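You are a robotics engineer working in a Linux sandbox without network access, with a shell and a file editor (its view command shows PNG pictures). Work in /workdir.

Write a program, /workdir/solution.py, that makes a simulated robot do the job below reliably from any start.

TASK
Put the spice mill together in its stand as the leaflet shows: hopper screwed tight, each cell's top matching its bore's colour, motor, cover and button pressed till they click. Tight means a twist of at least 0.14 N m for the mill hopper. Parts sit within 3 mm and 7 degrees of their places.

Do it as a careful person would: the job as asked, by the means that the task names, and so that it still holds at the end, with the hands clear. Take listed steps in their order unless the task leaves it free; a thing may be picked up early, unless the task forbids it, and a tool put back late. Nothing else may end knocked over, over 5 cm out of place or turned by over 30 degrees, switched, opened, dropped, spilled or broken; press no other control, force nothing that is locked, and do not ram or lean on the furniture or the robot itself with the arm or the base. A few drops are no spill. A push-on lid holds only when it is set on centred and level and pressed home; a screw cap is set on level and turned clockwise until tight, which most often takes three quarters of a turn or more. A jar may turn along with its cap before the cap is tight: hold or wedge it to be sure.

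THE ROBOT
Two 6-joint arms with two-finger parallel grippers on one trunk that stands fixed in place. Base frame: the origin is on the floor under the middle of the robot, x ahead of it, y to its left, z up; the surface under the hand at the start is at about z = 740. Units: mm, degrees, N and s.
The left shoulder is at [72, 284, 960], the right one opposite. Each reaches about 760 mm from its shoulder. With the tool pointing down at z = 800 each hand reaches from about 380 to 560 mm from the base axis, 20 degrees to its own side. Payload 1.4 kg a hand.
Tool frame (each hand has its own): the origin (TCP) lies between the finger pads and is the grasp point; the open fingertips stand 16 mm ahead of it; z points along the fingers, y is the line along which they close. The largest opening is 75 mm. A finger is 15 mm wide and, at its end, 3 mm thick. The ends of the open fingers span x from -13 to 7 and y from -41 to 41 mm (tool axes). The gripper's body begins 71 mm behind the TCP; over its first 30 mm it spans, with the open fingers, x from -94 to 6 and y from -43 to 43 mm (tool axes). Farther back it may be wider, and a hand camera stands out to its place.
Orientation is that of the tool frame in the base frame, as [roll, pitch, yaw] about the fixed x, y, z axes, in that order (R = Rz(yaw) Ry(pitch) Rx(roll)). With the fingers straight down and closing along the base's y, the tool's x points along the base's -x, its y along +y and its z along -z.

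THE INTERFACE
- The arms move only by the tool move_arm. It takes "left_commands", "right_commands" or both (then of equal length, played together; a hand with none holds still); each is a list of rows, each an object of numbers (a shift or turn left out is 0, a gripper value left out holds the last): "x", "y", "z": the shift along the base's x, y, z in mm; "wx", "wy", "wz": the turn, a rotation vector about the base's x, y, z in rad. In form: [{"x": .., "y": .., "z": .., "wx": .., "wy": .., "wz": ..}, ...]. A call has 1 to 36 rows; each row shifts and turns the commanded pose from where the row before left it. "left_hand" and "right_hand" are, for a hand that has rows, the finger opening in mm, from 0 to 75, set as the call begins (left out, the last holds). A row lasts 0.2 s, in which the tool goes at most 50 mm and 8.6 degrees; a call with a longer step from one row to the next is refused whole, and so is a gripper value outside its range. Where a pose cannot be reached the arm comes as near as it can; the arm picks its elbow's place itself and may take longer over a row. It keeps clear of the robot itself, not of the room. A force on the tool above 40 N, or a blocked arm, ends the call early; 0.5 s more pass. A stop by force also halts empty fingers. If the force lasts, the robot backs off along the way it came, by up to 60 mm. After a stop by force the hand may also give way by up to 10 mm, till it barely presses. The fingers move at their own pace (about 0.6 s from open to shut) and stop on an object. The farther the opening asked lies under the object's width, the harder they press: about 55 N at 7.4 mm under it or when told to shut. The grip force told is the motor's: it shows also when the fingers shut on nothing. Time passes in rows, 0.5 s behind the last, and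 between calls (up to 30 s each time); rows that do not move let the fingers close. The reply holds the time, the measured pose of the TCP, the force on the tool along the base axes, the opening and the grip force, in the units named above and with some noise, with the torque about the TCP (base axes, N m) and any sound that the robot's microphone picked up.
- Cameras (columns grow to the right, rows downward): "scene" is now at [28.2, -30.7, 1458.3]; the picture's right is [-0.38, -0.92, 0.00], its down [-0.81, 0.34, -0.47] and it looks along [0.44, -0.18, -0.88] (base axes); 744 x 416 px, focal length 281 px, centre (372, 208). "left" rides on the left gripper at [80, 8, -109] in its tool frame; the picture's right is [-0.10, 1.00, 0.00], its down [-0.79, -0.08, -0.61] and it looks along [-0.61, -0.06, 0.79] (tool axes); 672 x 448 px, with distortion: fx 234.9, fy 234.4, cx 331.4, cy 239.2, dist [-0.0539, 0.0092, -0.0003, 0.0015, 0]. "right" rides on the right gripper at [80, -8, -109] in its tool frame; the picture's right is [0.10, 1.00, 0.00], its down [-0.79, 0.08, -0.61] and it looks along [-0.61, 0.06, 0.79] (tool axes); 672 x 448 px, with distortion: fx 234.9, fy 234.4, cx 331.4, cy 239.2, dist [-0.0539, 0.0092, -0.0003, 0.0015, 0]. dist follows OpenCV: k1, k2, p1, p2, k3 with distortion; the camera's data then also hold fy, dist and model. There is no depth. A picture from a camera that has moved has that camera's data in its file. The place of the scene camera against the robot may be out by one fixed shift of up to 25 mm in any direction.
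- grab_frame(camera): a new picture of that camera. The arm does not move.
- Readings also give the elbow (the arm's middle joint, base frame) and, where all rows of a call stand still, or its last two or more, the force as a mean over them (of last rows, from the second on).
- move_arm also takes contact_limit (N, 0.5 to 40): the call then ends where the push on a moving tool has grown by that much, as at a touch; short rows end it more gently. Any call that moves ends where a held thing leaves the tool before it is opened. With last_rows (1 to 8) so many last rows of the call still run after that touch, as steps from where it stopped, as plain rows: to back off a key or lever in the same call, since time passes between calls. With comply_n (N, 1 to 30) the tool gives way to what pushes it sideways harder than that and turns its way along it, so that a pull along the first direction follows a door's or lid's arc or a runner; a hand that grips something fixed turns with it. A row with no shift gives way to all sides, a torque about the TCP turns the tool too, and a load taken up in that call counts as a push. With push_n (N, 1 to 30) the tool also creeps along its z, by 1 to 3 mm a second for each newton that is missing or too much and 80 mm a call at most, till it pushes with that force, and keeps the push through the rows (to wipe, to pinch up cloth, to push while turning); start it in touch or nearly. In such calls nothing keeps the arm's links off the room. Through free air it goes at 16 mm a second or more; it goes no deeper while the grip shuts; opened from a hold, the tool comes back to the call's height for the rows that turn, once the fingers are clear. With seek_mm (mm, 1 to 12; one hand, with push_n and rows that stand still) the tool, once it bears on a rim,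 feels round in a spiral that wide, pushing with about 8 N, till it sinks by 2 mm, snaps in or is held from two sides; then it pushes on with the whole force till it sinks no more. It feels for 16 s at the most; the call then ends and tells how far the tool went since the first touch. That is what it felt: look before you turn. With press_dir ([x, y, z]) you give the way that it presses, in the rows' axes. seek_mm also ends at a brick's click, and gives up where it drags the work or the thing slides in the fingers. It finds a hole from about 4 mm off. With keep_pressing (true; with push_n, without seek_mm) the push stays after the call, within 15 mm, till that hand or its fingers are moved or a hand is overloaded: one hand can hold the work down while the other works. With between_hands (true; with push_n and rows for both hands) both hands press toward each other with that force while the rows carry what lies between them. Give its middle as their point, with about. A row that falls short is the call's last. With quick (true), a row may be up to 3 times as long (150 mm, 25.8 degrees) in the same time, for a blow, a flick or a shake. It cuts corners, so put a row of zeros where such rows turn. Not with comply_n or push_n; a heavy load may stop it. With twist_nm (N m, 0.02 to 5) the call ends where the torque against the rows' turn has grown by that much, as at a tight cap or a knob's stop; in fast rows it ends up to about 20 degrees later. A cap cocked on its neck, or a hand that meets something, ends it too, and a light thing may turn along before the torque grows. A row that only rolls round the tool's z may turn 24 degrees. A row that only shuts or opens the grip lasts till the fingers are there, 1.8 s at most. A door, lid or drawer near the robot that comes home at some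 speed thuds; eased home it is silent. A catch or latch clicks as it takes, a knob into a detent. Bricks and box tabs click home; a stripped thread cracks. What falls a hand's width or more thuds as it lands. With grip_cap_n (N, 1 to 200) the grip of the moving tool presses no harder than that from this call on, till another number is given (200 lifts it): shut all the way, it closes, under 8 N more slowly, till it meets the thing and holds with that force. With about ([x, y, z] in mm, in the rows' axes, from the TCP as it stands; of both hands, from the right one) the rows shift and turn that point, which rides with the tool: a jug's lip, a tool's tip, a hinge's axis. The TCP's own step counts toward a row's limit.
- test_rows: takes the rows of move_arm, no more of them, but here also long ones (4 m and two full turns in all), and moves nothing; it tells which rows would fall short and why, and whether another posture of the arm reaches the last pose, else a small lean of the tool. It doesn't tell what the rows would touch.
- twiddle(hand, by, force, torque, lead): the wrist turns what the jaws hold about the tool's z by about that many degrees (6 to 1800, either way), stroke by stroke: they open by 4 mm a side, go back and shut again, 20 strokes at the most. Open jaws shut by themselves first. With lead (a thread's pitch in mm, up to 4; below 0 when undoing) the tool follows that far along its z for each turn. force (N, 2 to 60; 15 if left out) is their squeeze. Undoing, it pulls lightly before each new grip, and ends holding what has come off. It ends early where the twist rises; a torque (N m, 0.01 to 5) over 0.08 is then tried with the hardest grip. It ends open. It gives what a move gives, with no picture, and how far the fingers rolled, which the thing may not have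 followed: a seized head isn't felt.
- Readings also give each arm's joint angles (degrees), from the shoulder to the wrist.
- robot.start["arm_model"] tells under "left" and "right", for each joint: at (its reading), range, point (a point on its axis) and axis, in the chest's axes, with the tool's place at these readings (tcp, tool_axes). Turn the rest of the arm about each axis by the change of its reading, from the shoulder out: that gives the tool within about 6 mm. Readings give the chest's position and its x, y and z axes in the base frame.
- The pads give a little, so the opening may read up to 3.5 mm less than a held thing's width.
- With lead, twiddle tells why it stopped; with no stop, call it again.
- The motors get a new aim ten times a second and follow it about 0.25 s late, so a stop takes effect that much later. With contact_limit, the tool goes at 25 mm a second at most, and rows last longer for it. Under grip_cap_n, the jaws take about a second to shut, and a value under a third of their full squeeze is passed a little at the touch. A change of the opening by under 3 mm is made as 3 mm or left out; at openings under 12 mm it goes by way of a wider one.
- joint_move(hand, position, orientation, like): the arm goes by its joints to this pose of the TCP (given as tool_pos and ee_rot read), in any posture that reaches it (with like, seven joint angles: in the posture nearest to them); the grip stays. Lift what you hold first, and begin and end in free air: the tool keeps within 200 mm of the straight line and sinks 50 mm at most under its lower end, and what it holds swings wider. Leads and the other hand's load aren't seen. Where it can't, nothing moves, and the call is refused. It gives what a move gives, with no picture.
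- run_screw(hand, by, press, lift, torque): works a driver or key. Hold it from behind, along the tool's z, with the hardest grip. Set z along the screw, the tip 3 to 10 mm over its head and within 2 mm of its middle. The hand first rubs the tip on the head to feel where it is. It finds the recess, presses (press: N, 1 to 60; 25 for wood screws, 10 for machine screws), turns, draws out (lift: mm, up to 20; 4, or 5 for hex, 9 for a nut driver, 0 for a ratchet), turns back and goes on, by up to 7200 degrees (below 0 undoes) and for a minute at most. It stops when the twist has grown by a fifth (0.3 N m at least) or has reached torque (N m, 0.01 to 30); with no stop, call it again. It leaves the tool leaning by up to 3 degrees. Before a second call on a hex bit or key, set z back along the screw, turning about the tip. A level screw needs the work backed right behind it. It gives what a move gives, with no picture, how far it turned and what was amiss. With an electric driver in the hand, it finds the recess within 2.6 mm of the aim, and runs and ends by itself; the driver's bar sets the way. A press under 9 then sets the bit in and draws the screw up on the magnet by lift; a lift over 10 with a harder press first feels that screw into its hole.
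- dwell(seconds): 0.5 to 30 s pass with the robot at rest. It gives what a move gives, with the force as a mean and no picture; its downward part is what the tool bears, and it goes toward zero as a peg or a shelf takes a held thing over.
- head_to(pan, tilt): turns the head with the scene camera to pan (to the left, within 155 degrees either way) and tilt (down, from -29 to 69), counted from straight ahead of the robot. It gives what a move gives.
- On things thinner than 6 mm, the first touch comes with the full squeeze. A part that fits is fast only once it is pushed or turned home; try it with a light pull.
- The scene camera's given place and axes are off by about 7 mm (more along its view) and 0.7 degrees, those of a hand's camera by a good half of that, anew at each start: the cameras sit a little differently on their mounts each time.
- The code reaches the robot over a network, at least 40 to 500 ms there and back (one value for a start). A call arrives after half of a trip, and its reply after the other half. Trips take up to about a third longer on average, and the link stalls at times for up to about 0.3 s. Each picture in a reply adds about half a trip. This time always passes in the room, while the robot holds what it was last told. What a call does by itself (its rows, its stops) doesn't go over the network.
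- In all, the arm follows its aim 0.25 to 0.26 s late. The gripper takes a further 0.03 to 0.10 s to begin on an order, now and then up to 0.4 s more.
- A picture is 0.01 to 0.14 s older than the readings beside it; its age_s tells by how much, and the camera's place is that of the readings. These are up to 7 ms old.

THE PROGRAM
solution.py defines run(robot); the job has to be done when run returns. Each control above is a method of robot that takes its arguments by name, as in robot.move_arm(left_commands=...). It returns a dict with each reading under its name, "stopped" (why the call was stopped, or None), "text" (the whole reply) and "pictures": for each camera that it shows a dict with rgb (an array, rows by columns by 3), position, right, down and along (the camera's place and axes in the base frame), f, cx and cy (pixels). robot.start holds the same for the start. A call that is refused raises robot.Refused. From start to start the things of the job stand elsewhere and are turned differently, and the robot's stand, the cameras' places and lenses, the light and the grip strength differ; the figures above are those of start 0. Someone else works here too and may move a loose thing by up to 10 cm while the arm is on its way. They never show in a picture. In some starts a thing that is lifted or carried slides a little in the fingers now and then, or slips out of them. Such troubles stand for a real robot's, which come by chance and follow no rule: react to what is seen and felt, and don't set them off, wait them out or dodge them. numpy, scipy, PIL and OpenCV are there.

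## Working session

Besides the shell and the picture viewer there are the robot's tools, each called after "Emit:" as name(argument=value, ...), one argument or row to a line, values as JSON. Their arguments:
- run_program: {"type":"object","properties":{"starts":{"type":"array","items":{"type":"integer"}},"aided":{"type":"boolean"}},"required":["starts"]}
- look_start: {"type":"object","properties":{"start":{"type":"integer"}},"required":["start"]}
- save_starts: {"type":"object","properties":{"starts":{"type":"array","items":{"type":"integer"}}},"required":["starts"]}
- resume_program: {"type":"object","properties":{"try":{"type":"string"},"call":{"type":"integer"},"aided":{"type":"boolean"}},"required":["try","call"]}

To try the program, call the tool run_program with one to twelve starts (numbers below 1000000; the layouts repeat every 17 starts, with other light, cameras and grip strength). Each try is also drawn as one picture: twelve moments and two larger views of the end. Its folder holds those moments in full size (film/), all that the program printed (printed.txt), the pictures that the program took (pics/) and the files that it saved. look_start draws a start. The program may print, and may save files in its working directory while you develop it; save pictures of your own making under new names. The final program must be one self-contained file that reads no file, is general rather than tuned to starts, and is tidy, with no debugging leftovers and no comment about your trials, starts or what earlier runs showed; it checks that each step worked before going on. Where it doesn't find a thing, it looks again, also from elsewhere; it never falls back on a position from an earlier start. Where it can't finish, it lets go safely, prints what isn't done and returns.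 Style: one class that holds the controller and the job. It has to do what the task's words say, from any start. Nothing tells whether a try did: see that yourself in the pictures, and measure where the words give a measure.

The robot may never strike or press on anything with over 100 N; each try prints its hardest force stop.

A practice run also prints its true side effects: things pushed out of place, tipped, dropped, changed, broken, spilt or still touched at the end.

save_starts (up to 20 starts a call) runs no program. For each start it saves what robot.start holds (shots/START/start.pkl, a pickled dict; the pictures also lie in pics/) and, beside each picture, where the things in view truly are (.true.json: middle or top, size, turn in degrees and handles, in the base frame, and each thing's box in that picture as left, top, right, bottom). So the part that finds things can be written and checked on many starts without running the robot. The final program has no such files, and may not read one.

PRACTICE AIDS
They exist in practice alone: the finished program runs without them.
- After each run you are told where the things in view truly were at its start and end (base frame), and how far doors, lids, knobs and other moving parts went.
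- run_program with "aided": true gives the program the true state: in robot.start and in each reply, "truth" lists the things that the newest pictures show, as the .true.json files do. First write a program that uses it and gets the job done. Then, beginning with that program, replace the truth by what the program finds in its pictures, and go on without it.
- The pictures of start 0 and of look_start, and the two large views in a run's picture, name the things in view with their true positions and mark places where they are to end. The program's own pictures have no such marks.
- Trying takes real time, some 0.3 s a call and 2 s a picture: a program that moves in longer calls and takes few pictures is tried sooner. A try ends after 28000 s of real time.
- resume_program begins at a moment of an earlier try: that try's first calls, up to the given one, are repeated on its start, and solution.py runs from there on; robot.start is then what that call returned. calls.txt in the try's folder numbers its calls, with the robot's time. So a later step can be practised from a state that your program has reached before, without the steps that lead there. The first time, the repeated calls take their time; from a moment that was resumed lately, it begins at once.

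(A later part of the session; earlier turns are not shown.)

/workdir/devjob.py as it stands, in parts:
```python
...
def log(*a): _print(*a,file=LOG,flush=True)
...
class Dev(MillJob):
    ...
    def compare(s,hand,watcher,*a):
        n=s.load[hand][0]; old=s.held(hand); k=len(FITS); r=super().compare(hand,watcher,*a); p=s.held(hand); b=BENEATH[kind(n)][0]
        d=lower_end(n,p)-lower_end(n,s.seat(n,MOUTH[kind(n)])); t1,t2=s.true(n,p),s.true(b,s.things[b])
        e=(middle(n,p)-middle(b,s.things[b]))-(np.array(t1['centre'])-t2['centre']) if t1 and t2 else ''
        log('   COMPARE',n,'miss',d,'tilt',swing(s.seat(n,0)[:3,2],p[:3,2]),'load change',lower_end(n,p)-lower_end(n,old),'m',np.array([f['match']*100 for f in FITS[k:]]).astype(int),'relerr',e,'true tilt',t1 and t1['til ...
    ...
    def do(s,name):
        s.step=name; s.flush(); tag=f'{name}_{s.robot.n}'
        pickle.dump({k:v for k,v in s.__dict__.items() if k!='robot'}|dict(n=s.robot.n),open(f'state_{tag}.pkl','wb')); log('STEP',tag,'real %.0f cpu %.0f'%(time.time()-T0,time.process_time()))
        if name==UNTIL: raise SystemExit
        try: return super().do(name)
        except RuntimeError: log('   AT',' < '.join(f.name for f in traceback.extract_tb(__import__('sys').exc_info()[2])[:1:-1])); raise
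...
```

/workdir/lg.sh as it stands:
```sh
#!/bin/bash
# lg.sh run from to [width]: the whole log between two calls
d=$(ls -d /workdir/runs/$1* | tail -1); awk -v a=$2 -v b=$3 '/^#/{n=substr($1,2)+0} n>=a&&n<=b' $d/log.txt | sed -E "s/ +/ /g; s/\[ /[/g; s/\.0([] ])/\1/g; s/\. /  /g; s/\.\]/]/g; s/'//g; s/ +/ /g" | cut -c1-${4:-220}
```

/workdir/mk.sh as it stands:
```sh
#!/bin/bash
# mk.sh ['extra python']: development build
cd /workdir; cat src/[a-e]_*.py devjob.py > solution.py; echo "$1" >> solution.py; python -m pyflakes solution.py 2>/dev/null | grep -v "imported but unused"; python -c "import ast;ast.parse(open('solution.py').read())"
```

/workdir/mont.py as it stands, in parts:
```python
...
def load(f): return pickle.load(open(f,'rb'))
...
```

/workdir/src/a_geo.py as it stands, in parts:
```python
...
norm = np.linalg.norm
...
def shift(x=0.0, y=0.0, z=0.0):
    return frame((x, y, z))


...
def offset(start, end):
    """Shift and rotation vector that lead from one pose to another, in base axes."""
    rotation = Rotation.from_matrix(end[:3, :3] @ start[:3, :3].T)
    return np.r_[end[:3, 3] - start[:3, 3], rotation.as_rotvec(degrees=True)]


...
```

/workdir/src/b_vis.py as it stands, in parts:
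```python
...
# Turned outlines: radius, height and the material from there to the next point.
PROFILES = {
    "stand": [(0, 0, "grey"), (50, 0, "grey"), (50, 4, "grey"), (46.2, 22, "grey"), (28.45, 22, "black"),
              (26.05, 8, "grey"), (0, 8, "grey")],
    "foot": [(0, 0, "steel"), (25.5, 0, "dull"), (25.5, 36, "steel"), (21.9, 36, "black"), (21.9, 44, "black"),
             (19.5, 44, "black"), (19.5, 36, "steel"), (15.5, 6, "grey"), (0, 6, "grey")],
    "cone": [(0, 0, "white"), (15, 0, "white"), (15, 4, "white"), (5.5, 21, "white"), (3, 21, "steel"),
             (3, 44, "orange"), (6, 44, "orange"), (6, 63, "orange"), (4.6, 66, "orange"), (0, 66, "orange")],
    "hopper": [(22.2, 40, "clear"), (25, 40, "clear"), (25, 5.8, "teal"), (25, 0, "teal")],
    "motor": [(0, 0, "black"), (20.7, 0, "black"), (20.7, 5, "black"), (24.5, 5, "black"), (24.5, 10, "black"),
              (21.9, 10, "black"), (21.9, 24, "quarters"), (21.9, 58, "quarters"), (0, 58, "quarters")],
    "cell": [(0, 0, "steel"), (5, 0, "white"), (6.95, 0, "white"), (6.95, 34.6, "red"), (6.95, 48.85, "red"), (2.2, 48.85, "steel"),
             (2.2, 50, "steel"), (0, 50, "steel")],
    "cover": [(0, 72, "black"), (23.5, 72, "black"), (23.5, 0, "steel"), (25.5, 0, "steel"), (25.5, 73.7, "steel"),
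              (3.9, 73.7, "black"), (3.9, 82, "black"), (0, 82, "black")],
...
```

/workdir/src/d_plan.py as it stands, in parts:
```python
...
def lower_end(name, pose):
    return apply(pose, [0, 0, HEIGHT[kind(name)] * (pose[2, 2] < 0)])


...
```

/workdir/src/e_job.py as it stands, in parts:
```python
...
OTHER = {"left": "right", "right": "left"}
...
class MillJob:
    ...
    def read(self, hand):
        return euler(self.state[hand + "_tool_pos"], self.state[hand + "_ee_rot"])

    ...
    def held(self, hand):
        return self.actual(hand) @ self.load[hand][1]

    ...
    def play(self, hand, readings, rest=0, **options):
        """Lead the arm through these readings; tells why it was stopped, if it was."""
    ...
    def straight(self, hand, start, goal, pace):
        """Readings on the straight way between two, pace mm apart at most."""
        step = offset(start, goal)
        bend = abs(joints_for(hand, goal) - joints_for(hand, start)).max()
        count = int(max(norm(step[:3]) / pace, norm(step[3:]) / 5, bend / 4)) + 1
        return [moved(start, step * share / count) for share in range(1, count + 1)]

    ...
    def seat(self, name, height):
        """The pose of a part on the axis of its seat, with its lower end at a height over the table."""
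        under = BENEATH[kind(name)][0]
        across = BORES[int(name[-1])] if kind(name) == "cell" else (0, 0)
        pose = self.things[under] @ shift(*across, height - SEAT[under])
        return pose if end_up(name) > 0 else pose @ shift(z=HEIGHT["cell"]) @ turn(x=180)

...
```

```bash
cd /workdir && ./lg.sh 031 204 232 150 | grep -v -e locate -e grab | cut -c1-140; grep -o "stops so far.*" runs/031_start10/calls.txt | head -2; sed -n 205,206p runs/031_start10/calls.txt | cut -c1-600
```

```text
#204 t504 left=10 [317.4 55.5 879.2] [-179.3 38.3 140.3] F[0.08 -0.02 -0.11] T[-0.02 -0.03 0] g43.3/50.8
#205 t510 right=26 right_hand=75 [283 -19.9 831.9] [-179.6 50.3 -119.1] F[-0.32 0.03 0.32] T[0 0.02 -0.01] g74.9/0.0
 COMPARE motor miss [-0.5 2 11.2] tilt [0.5 0.2 -0 ] load change [-2.5 0.3 2.5] m [42 62 44 63] relerr [1.6 0.1 -0.8] true tilt 0
#208 t514 left=9 [318.7 54 870.9] [-178.9 39.2 140.5] F[-0.11 -0.16 -0.51] T[0.02 0 -0.01] g43.3/50.9
 COMPARE motor miss [1.2 -0.3 3.8] tilt [-0.2 -0.3 0 ] load change [0 -0.4 0.3] m [41 63 44 62] relerr [1 0.1 -0.2] true tilt 1
#211 t518 left=10 [317.3 52.8 869.5] [-179 38.8 140.2] F[-0.04 0.18 -0.17] T[0.02 0.01 -0.02] g43.3/50.9
 COMPARE motor miss [-0.1 -1.4 2.4] tilt [0 -0.3 0 ] load change [0.1 -0.5 -0.1] m [41 59 46 62] relerr [0.7 -0.1 0.4] true tilt 1
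#214 t522 left=10 [316.5 54.7 869.7] [-178.6 38.7 140.6] F[-0.07 -0.07 0.09] T[0.02 0.01 -0.01] g43.3/51.1
 COMPARE motor miss [-1 0.9 2.7] tilt [-0.1 0.2 -0 ] load change [-0.2 0.3 0.2] m [41 63 46 62] relerr [1.1 0.2 -0.3] true tilt 1
#217 t527 left=10 [317.5 52.9 870.4] [-178.7 38.7 140.5] F[0.12 0 -0.05] T[0.01 0.02 0] g43.3/50.4
 COMPARE motor miss [-0.2 -1 3.1] tilt [-0 0.2 -0 ] load change [0.1 -0.1 -0.4] m [41 64 45 63] relerr [0.9 0.2 0.1] true tilt 1
#220 t531 left=10 [317.7 54.6 870.2] [-179 38.7 140.5] F[0.14 0.1 -0.25] T[0 0.04 -0.04] g43.3/51.3
 COMPARE motor miss [0.1 0.5 3.1] tilt [0.1 0 0 ] load change [-0.2 0.1 0.3] m [40 64 45 62] relerr [1 -0.3 0.1] true tilt 1
#223 t535 left=11 contact_limit=4 [318.9 53.9 860.5] [-178.9 38.8 140.6] F[-1.2 0.6 2.5] T[0.05 0.03 0.01] g43.3/50.7 stopped in row 9 (left
 SINK needed 10.1 gone 9.7
#224 t536 left=1 left_hand=62.4 [318.6 53.5 860.5] [-179 39 140.4] F[-0.22 0.28 0.51] T[0.02 0.02 0.02] g62.3/0.1
#225 t538 left=4 [314 58 877.5] [-179 39.3 140.4] F[0.7 -0.3 -0.7] T[0 -0.01 -0.01] g62.3/0.1
#226 t540 left=7 left_hand=75 [303.1 68.9 925.4] [-178.9 39.4 140.3] F[0.13 0.4 -0.9] T[-0.02 -0.04 -0.01] g74.9/0.0
 PROUD motor 1.3 m 0.63 tilt 0.3 truth [322 53 847] t0 y106 est-truth [-2.4 -2.2 -0.2]
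PRINT motor 1.287410278730249
#228 t546 left=20 left_hand=75 [124.8 540.1 1022.3] [178.6 0.5 -101.8] F[-0.3 -0.7 -0.4] T[-0.02 0.01 0.03] g74.9/0.1
#229 t551 right=23 right_hand=75 [130.3 -537.1 1019.3] [178.9 0.5 106] F[0.5 0.6 -0.2] T[0.03 0 0.02] g74.9/0.1
#230 t557 left=24 [322.3 53.5 918.8] [179.6 2.3 139.2] F[-0.8 0.41 0.08] T[0.01 0.01 -0.03] g74.9/0.1
#232 t559 left=3 left_hand=0 [320.4 52 908.3] [179.1 2.3 138.6] F[-0.21 -0.07 0.24] T[0.02 -0.02 -0.03] g0.0/39.5
205 509.8 s move_arm
206 510.0 s grab_frame
```

```bash
cd /workdir && python - <<'E'
s=open('src/b_vis.py').read()
a=s.index('PROFILES = {'); b=s.index('    "cover": [(0, 72')
s=s[:a]+'''PROFILES = {
    "stand": [(0, 0, "grey"), (49.6, 0, "grey"), (50.1, 1.5, "grey"), (46.3, 22, "grey"), (28.5, 22, "black"),
              (26, 8, "grey"), (0, 8, "grey")],
    "foot": [(0, 0, "steel"), (25.5, 0, "dull"), (25.5, 36, "steel"), (21.7, 36, "black"), (21.6, 44, "black"),
             (19.5, 44, "black"), (19.4, 36.2, "steel"), (15.5, 6, "grey"), (0, 6, "grey")],
    "cone": [(0, 0, "white"), (15, 0, "white"), (15, 5, "white"), (5.7, 20.2, "white"), (3, 20.2, "steel"),
             (3, 44, "orange"), (6, 44, "orange"), (6, 63, "orange"), (4.7, 66, "orange"), (0, 66, "orange")],
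    "hopper": [(21.9, 40, "clear"), (25, 40, "clear"), (25, 5.7, "teal"), (25, 0, "teal")],
    "motor": [(0, 0, "black"), (20, 0, "black"), (21, 6.8, "black"), (24.6, 6.8, "black"), (24.6, 10.8, "black"),
              (22, 10.8, "black"), (22, 23.9, "quarters"), (22, 58, "quarters"), (0, 58, "quarters")],
    "cell": [(0, 0, "steel"), (4.8, 0, "white"), (7, 0, "white"), (7, 34.5, "red"), (7, 49, "red"),
             (2.2, 49, "steel"), (2.2, 50, "steel"), (0, 50, "steel")],
'''+s[b:]
open('src/b_vis.py','w').write(s)
E
cat > tmp/e1.py <<'E'
RESUME='031_start10/state_motor_190.pkl'
def exp(s,hand,*a):
    base=shift(z=6)@s.read(hand); rng=np.random.default_rng(1)
    def direct(t,rest): s.play(hand,[t],rest)
    def slow(t,rest): s.play(hand,[shift(z=2)@t,shift(z=1)@t,t],rest)
    def lift(t,rest): s.play(hand,[shift(z=4)@t,shift(z=6)@t,shift(z=4)@t,shift(z=2.5)@t,shift(z=1.5)@t,shift(z=.7)@t,t],rest)
    for name,f,rest in (('direct0',direct,0),('direct2',direct,2),('direct6',direct,6),('slow',slow,1),('lift',lift,1)):
        for k in range(3):
            t=shift(*rng.uniform(-2,2,2))@base; o=[]
            for i in range(6): f(t,rest); e=offset(t,s.read(hand)); o.append('%.1f,%.1f,%.1f|%.1f'%(*e[:3],norm(e[3:])))
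            log('EXP',name,' '.join(o))
    for k in range(8):
        t=shift(*rng.uniform(-2,2,2))@base; direct(t,2); s.compare(hand,OTHER[hand]); n=s.load[hand][0]
        log('EXP',(lower_end(n,s.held(hand))-lower_end(n,s.seat(n,0))-(s.read(hand)@s.load[hand][1]*0+s.read(hand))[:3,3]).round(2).tolist(),(s.read(hand)[:3,3]-base[:3,3]).round(1).tolist(),offset(base,s.read(hand))[3:])
    for pace in (1.5,1.5,.7,.7,3,3):
        s.play(hand,[shift(z=10)@base,shift(z=18)@base],2); t=s.read(hand); s.play(hand,s.straight(hand,t,shift(z=-14)@t,pace),1,contact_limit=4); log('EXP down',pace,offset(t,s.read(hand)))
    raise SystemExit
Dev.sink=exp
E
./mk.sh "$(cat tmp/e1.py)"
```

```text
(no output)
```

Emit:
resume_program(
  try="031_start10",
  call=190,
  aided=true,
)

```text
start 10: the program ran to its end; ended at 476 s after 0 calls; force stops 0; side effects: none; picture: runs/033_start10/film.png
truly, at the start (base frame, mm): mill stand middle [470.0, 41.0, 751.0], turned 109.0 degrees; mill foot middle [566.0, 154.0, 762.0], turned -81.0 degrees; grinding cone middle [678.0, 6.0, 773.0], turned -16.0 degrees; battery cell middle [446.0, -65.0, 755.0], turned -85.0 degrees; battery cell middle [449.0, -98.0, 755.0], turned -85.0 degrees; battery cell middle [452.0, -132.0, 755.0], turned -85.0 degrees; battery cell middle [454.0, -166.0, 755.0], turned -85.0 degrees; mill hopper middle [569.0, -117.0, 760.0], turned 89.0 degrees; motor unit middle [608.0, 11.0, 769.0], turned 109.0 degrees; mill cover middle [595.0, -222.0, 765.0], turned -119.0 degrees; mill button middle [344.0, -121.0, 747.0], turned 76.0 degrees; drive spindle middle [450.0, -483.0, 777.0], turned -90.0 degrees; food pusher middle [450.0, -619.0, 767.0], turned -90.0 degrees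; paddle knob middle [450.0, -550.0, 748.0], turned 180.0 degrees; whipping paddle middle [480.0, -385.0, 769.0], turned -75.0 degrees; processor base middle [575.0, -571.0, 807.0], turned -90.0 degrees
truly, at the end (base frame, mm): mill stand middle [321.0, 52.0, 751.0], turned 91.0 degrees; mill foot middle [322.0, 53.0, 770.0], turned -118.0 degrees; grinding cone middle [322.0, 52.0, 793.0], turned -48.0 degrees; battery cell middle [446.0, -65.0, 755.0], turned -85.0 degrees; battery cell middle [449.0, -98.0, 755.0], turned -85.0 degrees; battery cell middle [452.0, -132.0, 755.0], turned -85.0 degrees; battery cell middle [454.0, -166.0, 755.0], turned -85.0 degrees; mill hopper middle [322.0, 53.0, 804.0], turned -107.0 degrees; motor unit middle [608.0, 11.0, 769.0], turned 109.0 degrees; mill cover middle [595.0, -222.0, 765.0], turned -119.0 degrees; mill button middle [344.0, -121.0, 747.0], turned 76.0 degrees; cell rest middle [450.0, -115.0, 747.0], turned -85.0 degrees; drive spindle middle [450.0, -483.0, 777.0], turned -90.0 degrees; food pusher middle [450.0, -619.0, 767.0], turned -90.0 degrees; paddle knob middle [450.0, -550.0, 748.0], turned 180.0 degrees
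ct(n=s.robot.n),open(f'state_{tag}.pkl','wb')); log('STEP',tag,'real %.0f cpu %.0f'%(time.time()-T0,time.process_time()))
    ~~~~~~~~~~~^^^^^^^^^^^^^^^^^^^^^^^^^^^^^^^^^^^^^^^^^^^^^^^^^^^^^^^^^^^^^^^^^^^^^^^^^^^^^^^^^^^^^^^^^^^^^^^^^^^
AttributeError: Can't get local object 'run.<locals>.<lambda>'

built 4
```

```bash
cd /workdir && python - <<'E'
s=open('devjob.py').read()
s=s.replace("if k!='robot'}","if k not in ('robot','do')}")
open('devjob.py','w').write(s)
E
./mk.sh "$(cat tmp/e1.py)"
```

```text
(no output)
```

Emit:
resume_program(
  try="031_start10",
  call=190,
  aided=true,
)

```text
start 10: the program ran to its end; ended at 722 s after 152 calls; force stops 0; side effects: ml motor is still touched; picture: runs/034_start10/film.png
truly, at the start (base frame, mm): mill stand middle [470.0, 41.0, 751.0], turned 109.0 degrees; mill foot middle [566.0, 154.0, 762.0], turned -81.0 degrees; grinding cone middle [678.0, 6.0, 773.0], turned -16.0 degrees; battery cell middle [446.0, -65.0, 755.0], turned -85.0 degrees; battery cell middle [449.0, -98.0, 755.0], turned -85.0 degrees; battery cell middle [452.0, -132.0, 755.0], turned -85.0 degrees; battery cell middle [454.0, -166.0, 755.0], turned -85.0 degrees; mill hopper middle [569.0, -117.0, 760.0], turned 89.0 degrees; motor unit middle [608.0, 11.0, 769.0], turned 109.0 degrees; mill cover middle [595.0, -222.0, 765.0], turned -119.0 degrees; mill button middle [344.0, -121.0, 747.0], turned 76.0 degrees; drive spindle middle [450.0, -483.0, 777.0], turned -90.0 degrees; food pusher middle [450.0, -619.0, 767.0], turned -90.0 degrees; paddle knob middle [450.0, -550.0, 748.0], turned 180.0 degrees; whipping paddle middle [480.0, -385.0, 769.0], turned -75.0 degrees; processor base middle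 [575.0, -571.0, 807.0], turned -90.0 degrees
truly, at the end (base frame, mm): mill stand middle [321.0, 52.0, 751.0], turned 91.0 degrees; mill foot middle [322.0, 53.0, 770.0], turned -118.0 degrees; grinding cone middle [322.0, 52.0, 793.0], turned -48.0 degrees; battery cell middle [446.0, -65.0, 755.0], turned -85.0 degrees; battery cell middle [449.0, -98.0, 755.0], turned -85.0 degrees; battery cell middle [452.0, -132.0, 755.0], turned -85.0 degrees; battery cell middle [454.0, -166.0, 755.0], turned -85.0 degrees; mill hopper middle [322.0, 53.0, 804.0], turned -107.0 degrees; motor unit middle [320.0, 53.0, 866.0], turned 106.0 degrees; mill cover middle [595.0, -222.0, 765.0], turned -119.0 degrees; mill button middle [344.0, -121.0, 747.0], turned 76.0 degrees; cell rest middle [450.0, -115.0, 747.0], turned -85.0 degrees; whipping paddle middle [480.0, -385.0, 769.0], turned -75.0 degrees
built 4
```

```bash
cd /workdir && grep EXP $(ls -d runs/* | tail -1)/log.txt | sed -E 's/ +/ /g; s/-0\.0/0/g; s/0\.0/0/g; s/0\././g'
```

```text
EXP direct0 -.3,-.7,-1.9|.2 .4,0,-.1|.2 .5,.1,.2|.3 0,0,1.1|.3 -.6,.8,-.1|.3 -.1,.9,-1.0|.3
EXP direct0 .1,-.1,-.4|.1 .2,-.1,0|.1 .2,-.1,0|.1 -.2,-.5,1.1|.3 -.6,-.9,.9|.3 .3,.2,.2|.2
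EXP direct0 -1.0,1.3,-1.7|.3 0,-.7,.5|.1 .2,-.7,.6|.1 .4,-.4,.6|.1 -.3,-.1,-.1|.1 1.1,.8,.2|.1
EXP direct2 -.4,.2,.1|.1 -.3,.2,.1|.1 -.3,-.1,-1.3|.2 .8,-1.1,.1|.1 1.2,-.1,1.3|.4 -.8,1.4,-.9|.3
EXP direct2 -.4,-.4,.6|.2 0,-.1,.4|.2 0,-.1,.3|.2 -1.0,.6,-2.1|.1 1.3,-1.5,.4|.4 1.2,-.2,.4|.4
EXP direct2 -1.1,1.3,-.9|.3 .6,-.1,.7|.2 -.8,-.2,-.1|.2 -.8,-.3,-.2|.2 0,1.4,-.9|.1 .6,-.4,.7|.2
EXP direct6 -.1,-1.0,-.2|.2 0,-.4,.5|.3 .7,.4,.4|.3 -.5,.6,-.8|.3 0,-.3,.2|.1 .6,.4,.3|.1
EXP direct6 -.3,.8,-.4|.2 -.5,.4,-.3|.3 .5,-.9,1.1|.2 .3,-.5,.8|.2 -1.9,.7,-1.3|.2 .5,-.7,.7|.1
EXP direct6 .8,.1,-.1|.1 0,-.4,-.1|.1 -.7,.4,-1.1|.2 -.2,.1,-.2|.1 -.3,.1,0|.3 -.2,0,0|.3
EXP slow .5,-.7,1.4|.1 -.7,1.1,-.6|.2 1.2,.1,.1|.1 .2,-.4,.2|.1 .1,.3,-.1|.1 -.3,-.1,-.1|.1
EXP slow -.8,0,.2|.4 1.1,-.3,.9|.3 -.3,.3,-.6|.3 -.6,.7,-1.4|.2 1.0,-.8,1.3|.4 -.3,-1.2,.5|.3
EXP slow .3,1.2,-1.3|.3 .6,.1,.6|.2 .1,.2,.5|.4 -1.8,.1,-.3|.2 .5,-.3,.4|.1 -1.0,.6,-.9|.1
EXP lift 1.0,-.3,.9|.1 .5,0,0|.2 -.5,.2,-.5|.1 .7,-.9,.6|.3 .4,.9,-.2|.3 -.8,.2,.9|.2
EXP lift -.8,-.7,-.6|.2 .4,-.8,.3|.2 -.1,-.2,-1.2|.3 .5,1.0,.4|.3 -1.1,.3,-.1|.2 .9,-.5,.3|.2
EXP lift -.8,-.3,-.2|.2 .4,.1,.3|.3 .3,.4,-.6|.4 0,.5,.6|.1 -.3,.2,-.6|.1 1.0,-.9,.7|.1
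EXP [-318.6, -53.18, -786.22] [-1.5, -1.0, -.7] [-. . -.3]
EXP [-319.58, -54.56, -786.16] [.4, .9, -.7] [-.1 -. .1]
EXP [-319.39, -54.84, -786.54] [1.7, 1.0, .6] [-.2 -.1 .3]
EXP [-318.37, -53.59, -786.4] [-1.9, .2, -.2] [-. -.1 -.2]
EXP [-318.42, -53.83, -786.21] [0, -2.2, .7] [-.1 -.1 -.2]
EXP [-319.8, -54.99, -786.46] [1.4, 1.3, .1] [.1 .1 .3]
EXP [-318.6, -53.95, -786.39] [0, -.1, 0] [ .1 .1 -. ]
EXP [-319.78, -54.72, -786.47] [.5, .9, -1.1] [-.1 . .1]
EXP down 1.5 [ .3 .4 -13.3 .3 .2 .1]
EXP down 1.5 [ -.6 .2 -13.5 . .1 -.1]
EXP down .7 [ .6 1.3 -13.4 .1 .2 .2]
EXP down .7 [ -.5 .1 -12.9 .1 .2 . ]
EXP down 3 [ -1. -.3 -11.8 .1 .2 -.1]
EXP down 3 [ -1.4 -.1 -13.6 .2 .2 -.1]
```

```bash
cd /workdir && grep -ho "heard[^;]*\|sound[^;]*\|stopped in row [0-9]* (.*" runs/03[12]*/log.txt | sed -E 's/[0-9.]+/N/g' | cut -c1-170 | sort | uniq -c | sort -rn | head -20; ./lg.sh 032_start0 176 180 260 | grep -v -e locate; ./lg.sh 031 13 15 260 | grep -v -e locate
```

```text
     33 stopped in row N (right hand): CONTACT
     19 stopped in row N (left hand): CONTACT
      2 stopped in row N (right hand): the torque grew by the amount asked
      2 stopped in row N (left hand): the torque grew by the amount asked
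      2 heard: snap
      1 stopped in row N (right hand): the held thing left the tool
      1 stopped in row N (left hand): the held thing left the tool
#176 t438 right=3 [533.1 -232.6 794.8] [-177 19.4 172.7] F[0.4 0.4 -0.9] T[0.01 -0.02 0.03] g43.0/54.6
#177 t440 right=6 [526.3 -232.7 840.2] [-177 19.4 172.8] F[0.05 0.05 -1.34] T[0.01 0.01 0.02] g43.0/55.1
#178 grab right pic 49
 load motor m 0.62 (0.62 0.62) change [-1.2 -0.1 0.4 0.1 0 -0.3] axis [0.1 0.3 57.3] truth [529 -234 825] t0 y-101 est-truth [2.3 1.7 0.2]
#179 t443 right=13 [446.3 -111.7 883.6] [178.7 20.9 -164.1] F[0.4 0.7 -0.5] T[-0.04 0.02 0.02] g0.0/37.7 stopped in row 5 (right hand): the held thing left the tool
 AT play < travel < insert
PRINT motor: the motor slipped out of the fingers
STEP motor_179 real 442 cpu 48
#180 t448 right=20 right_hand=75 [124.1 -534.8 1019.2] [-178.7 -0.3 107.4] F[0.8 -1.5 0.1] T[-0.02 0.01 -0.01] g75.0/0.0
#13 t40 left=1 left_hand=0 [483.3 74.7 769.5] [179.1 20 160] F[-2.02 0.17 5.99] T[0.22 -0.01 0] g21.7/51.1
#14 t41 left=3 [479.6 77.9 776.8] [178.7 18.8 160] F[-0.6 -1 -4.7] T[0.16 -0.05 0.01] g21.3/51.1
#15 t43 left=7 [478.7 76.9 821.9] [179 20.3 160.2] F[0.7 -0.6 0] T[-0.02 -0.02 -0.02] g0.0/39.6 stopped in row 4 (left hand): the held thing left the tool
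 AT play < line < take < fetch < place_stand
PRINT stand: the stand slipped out of the fingers
STEP stand_15 real 38 cpu 17
```

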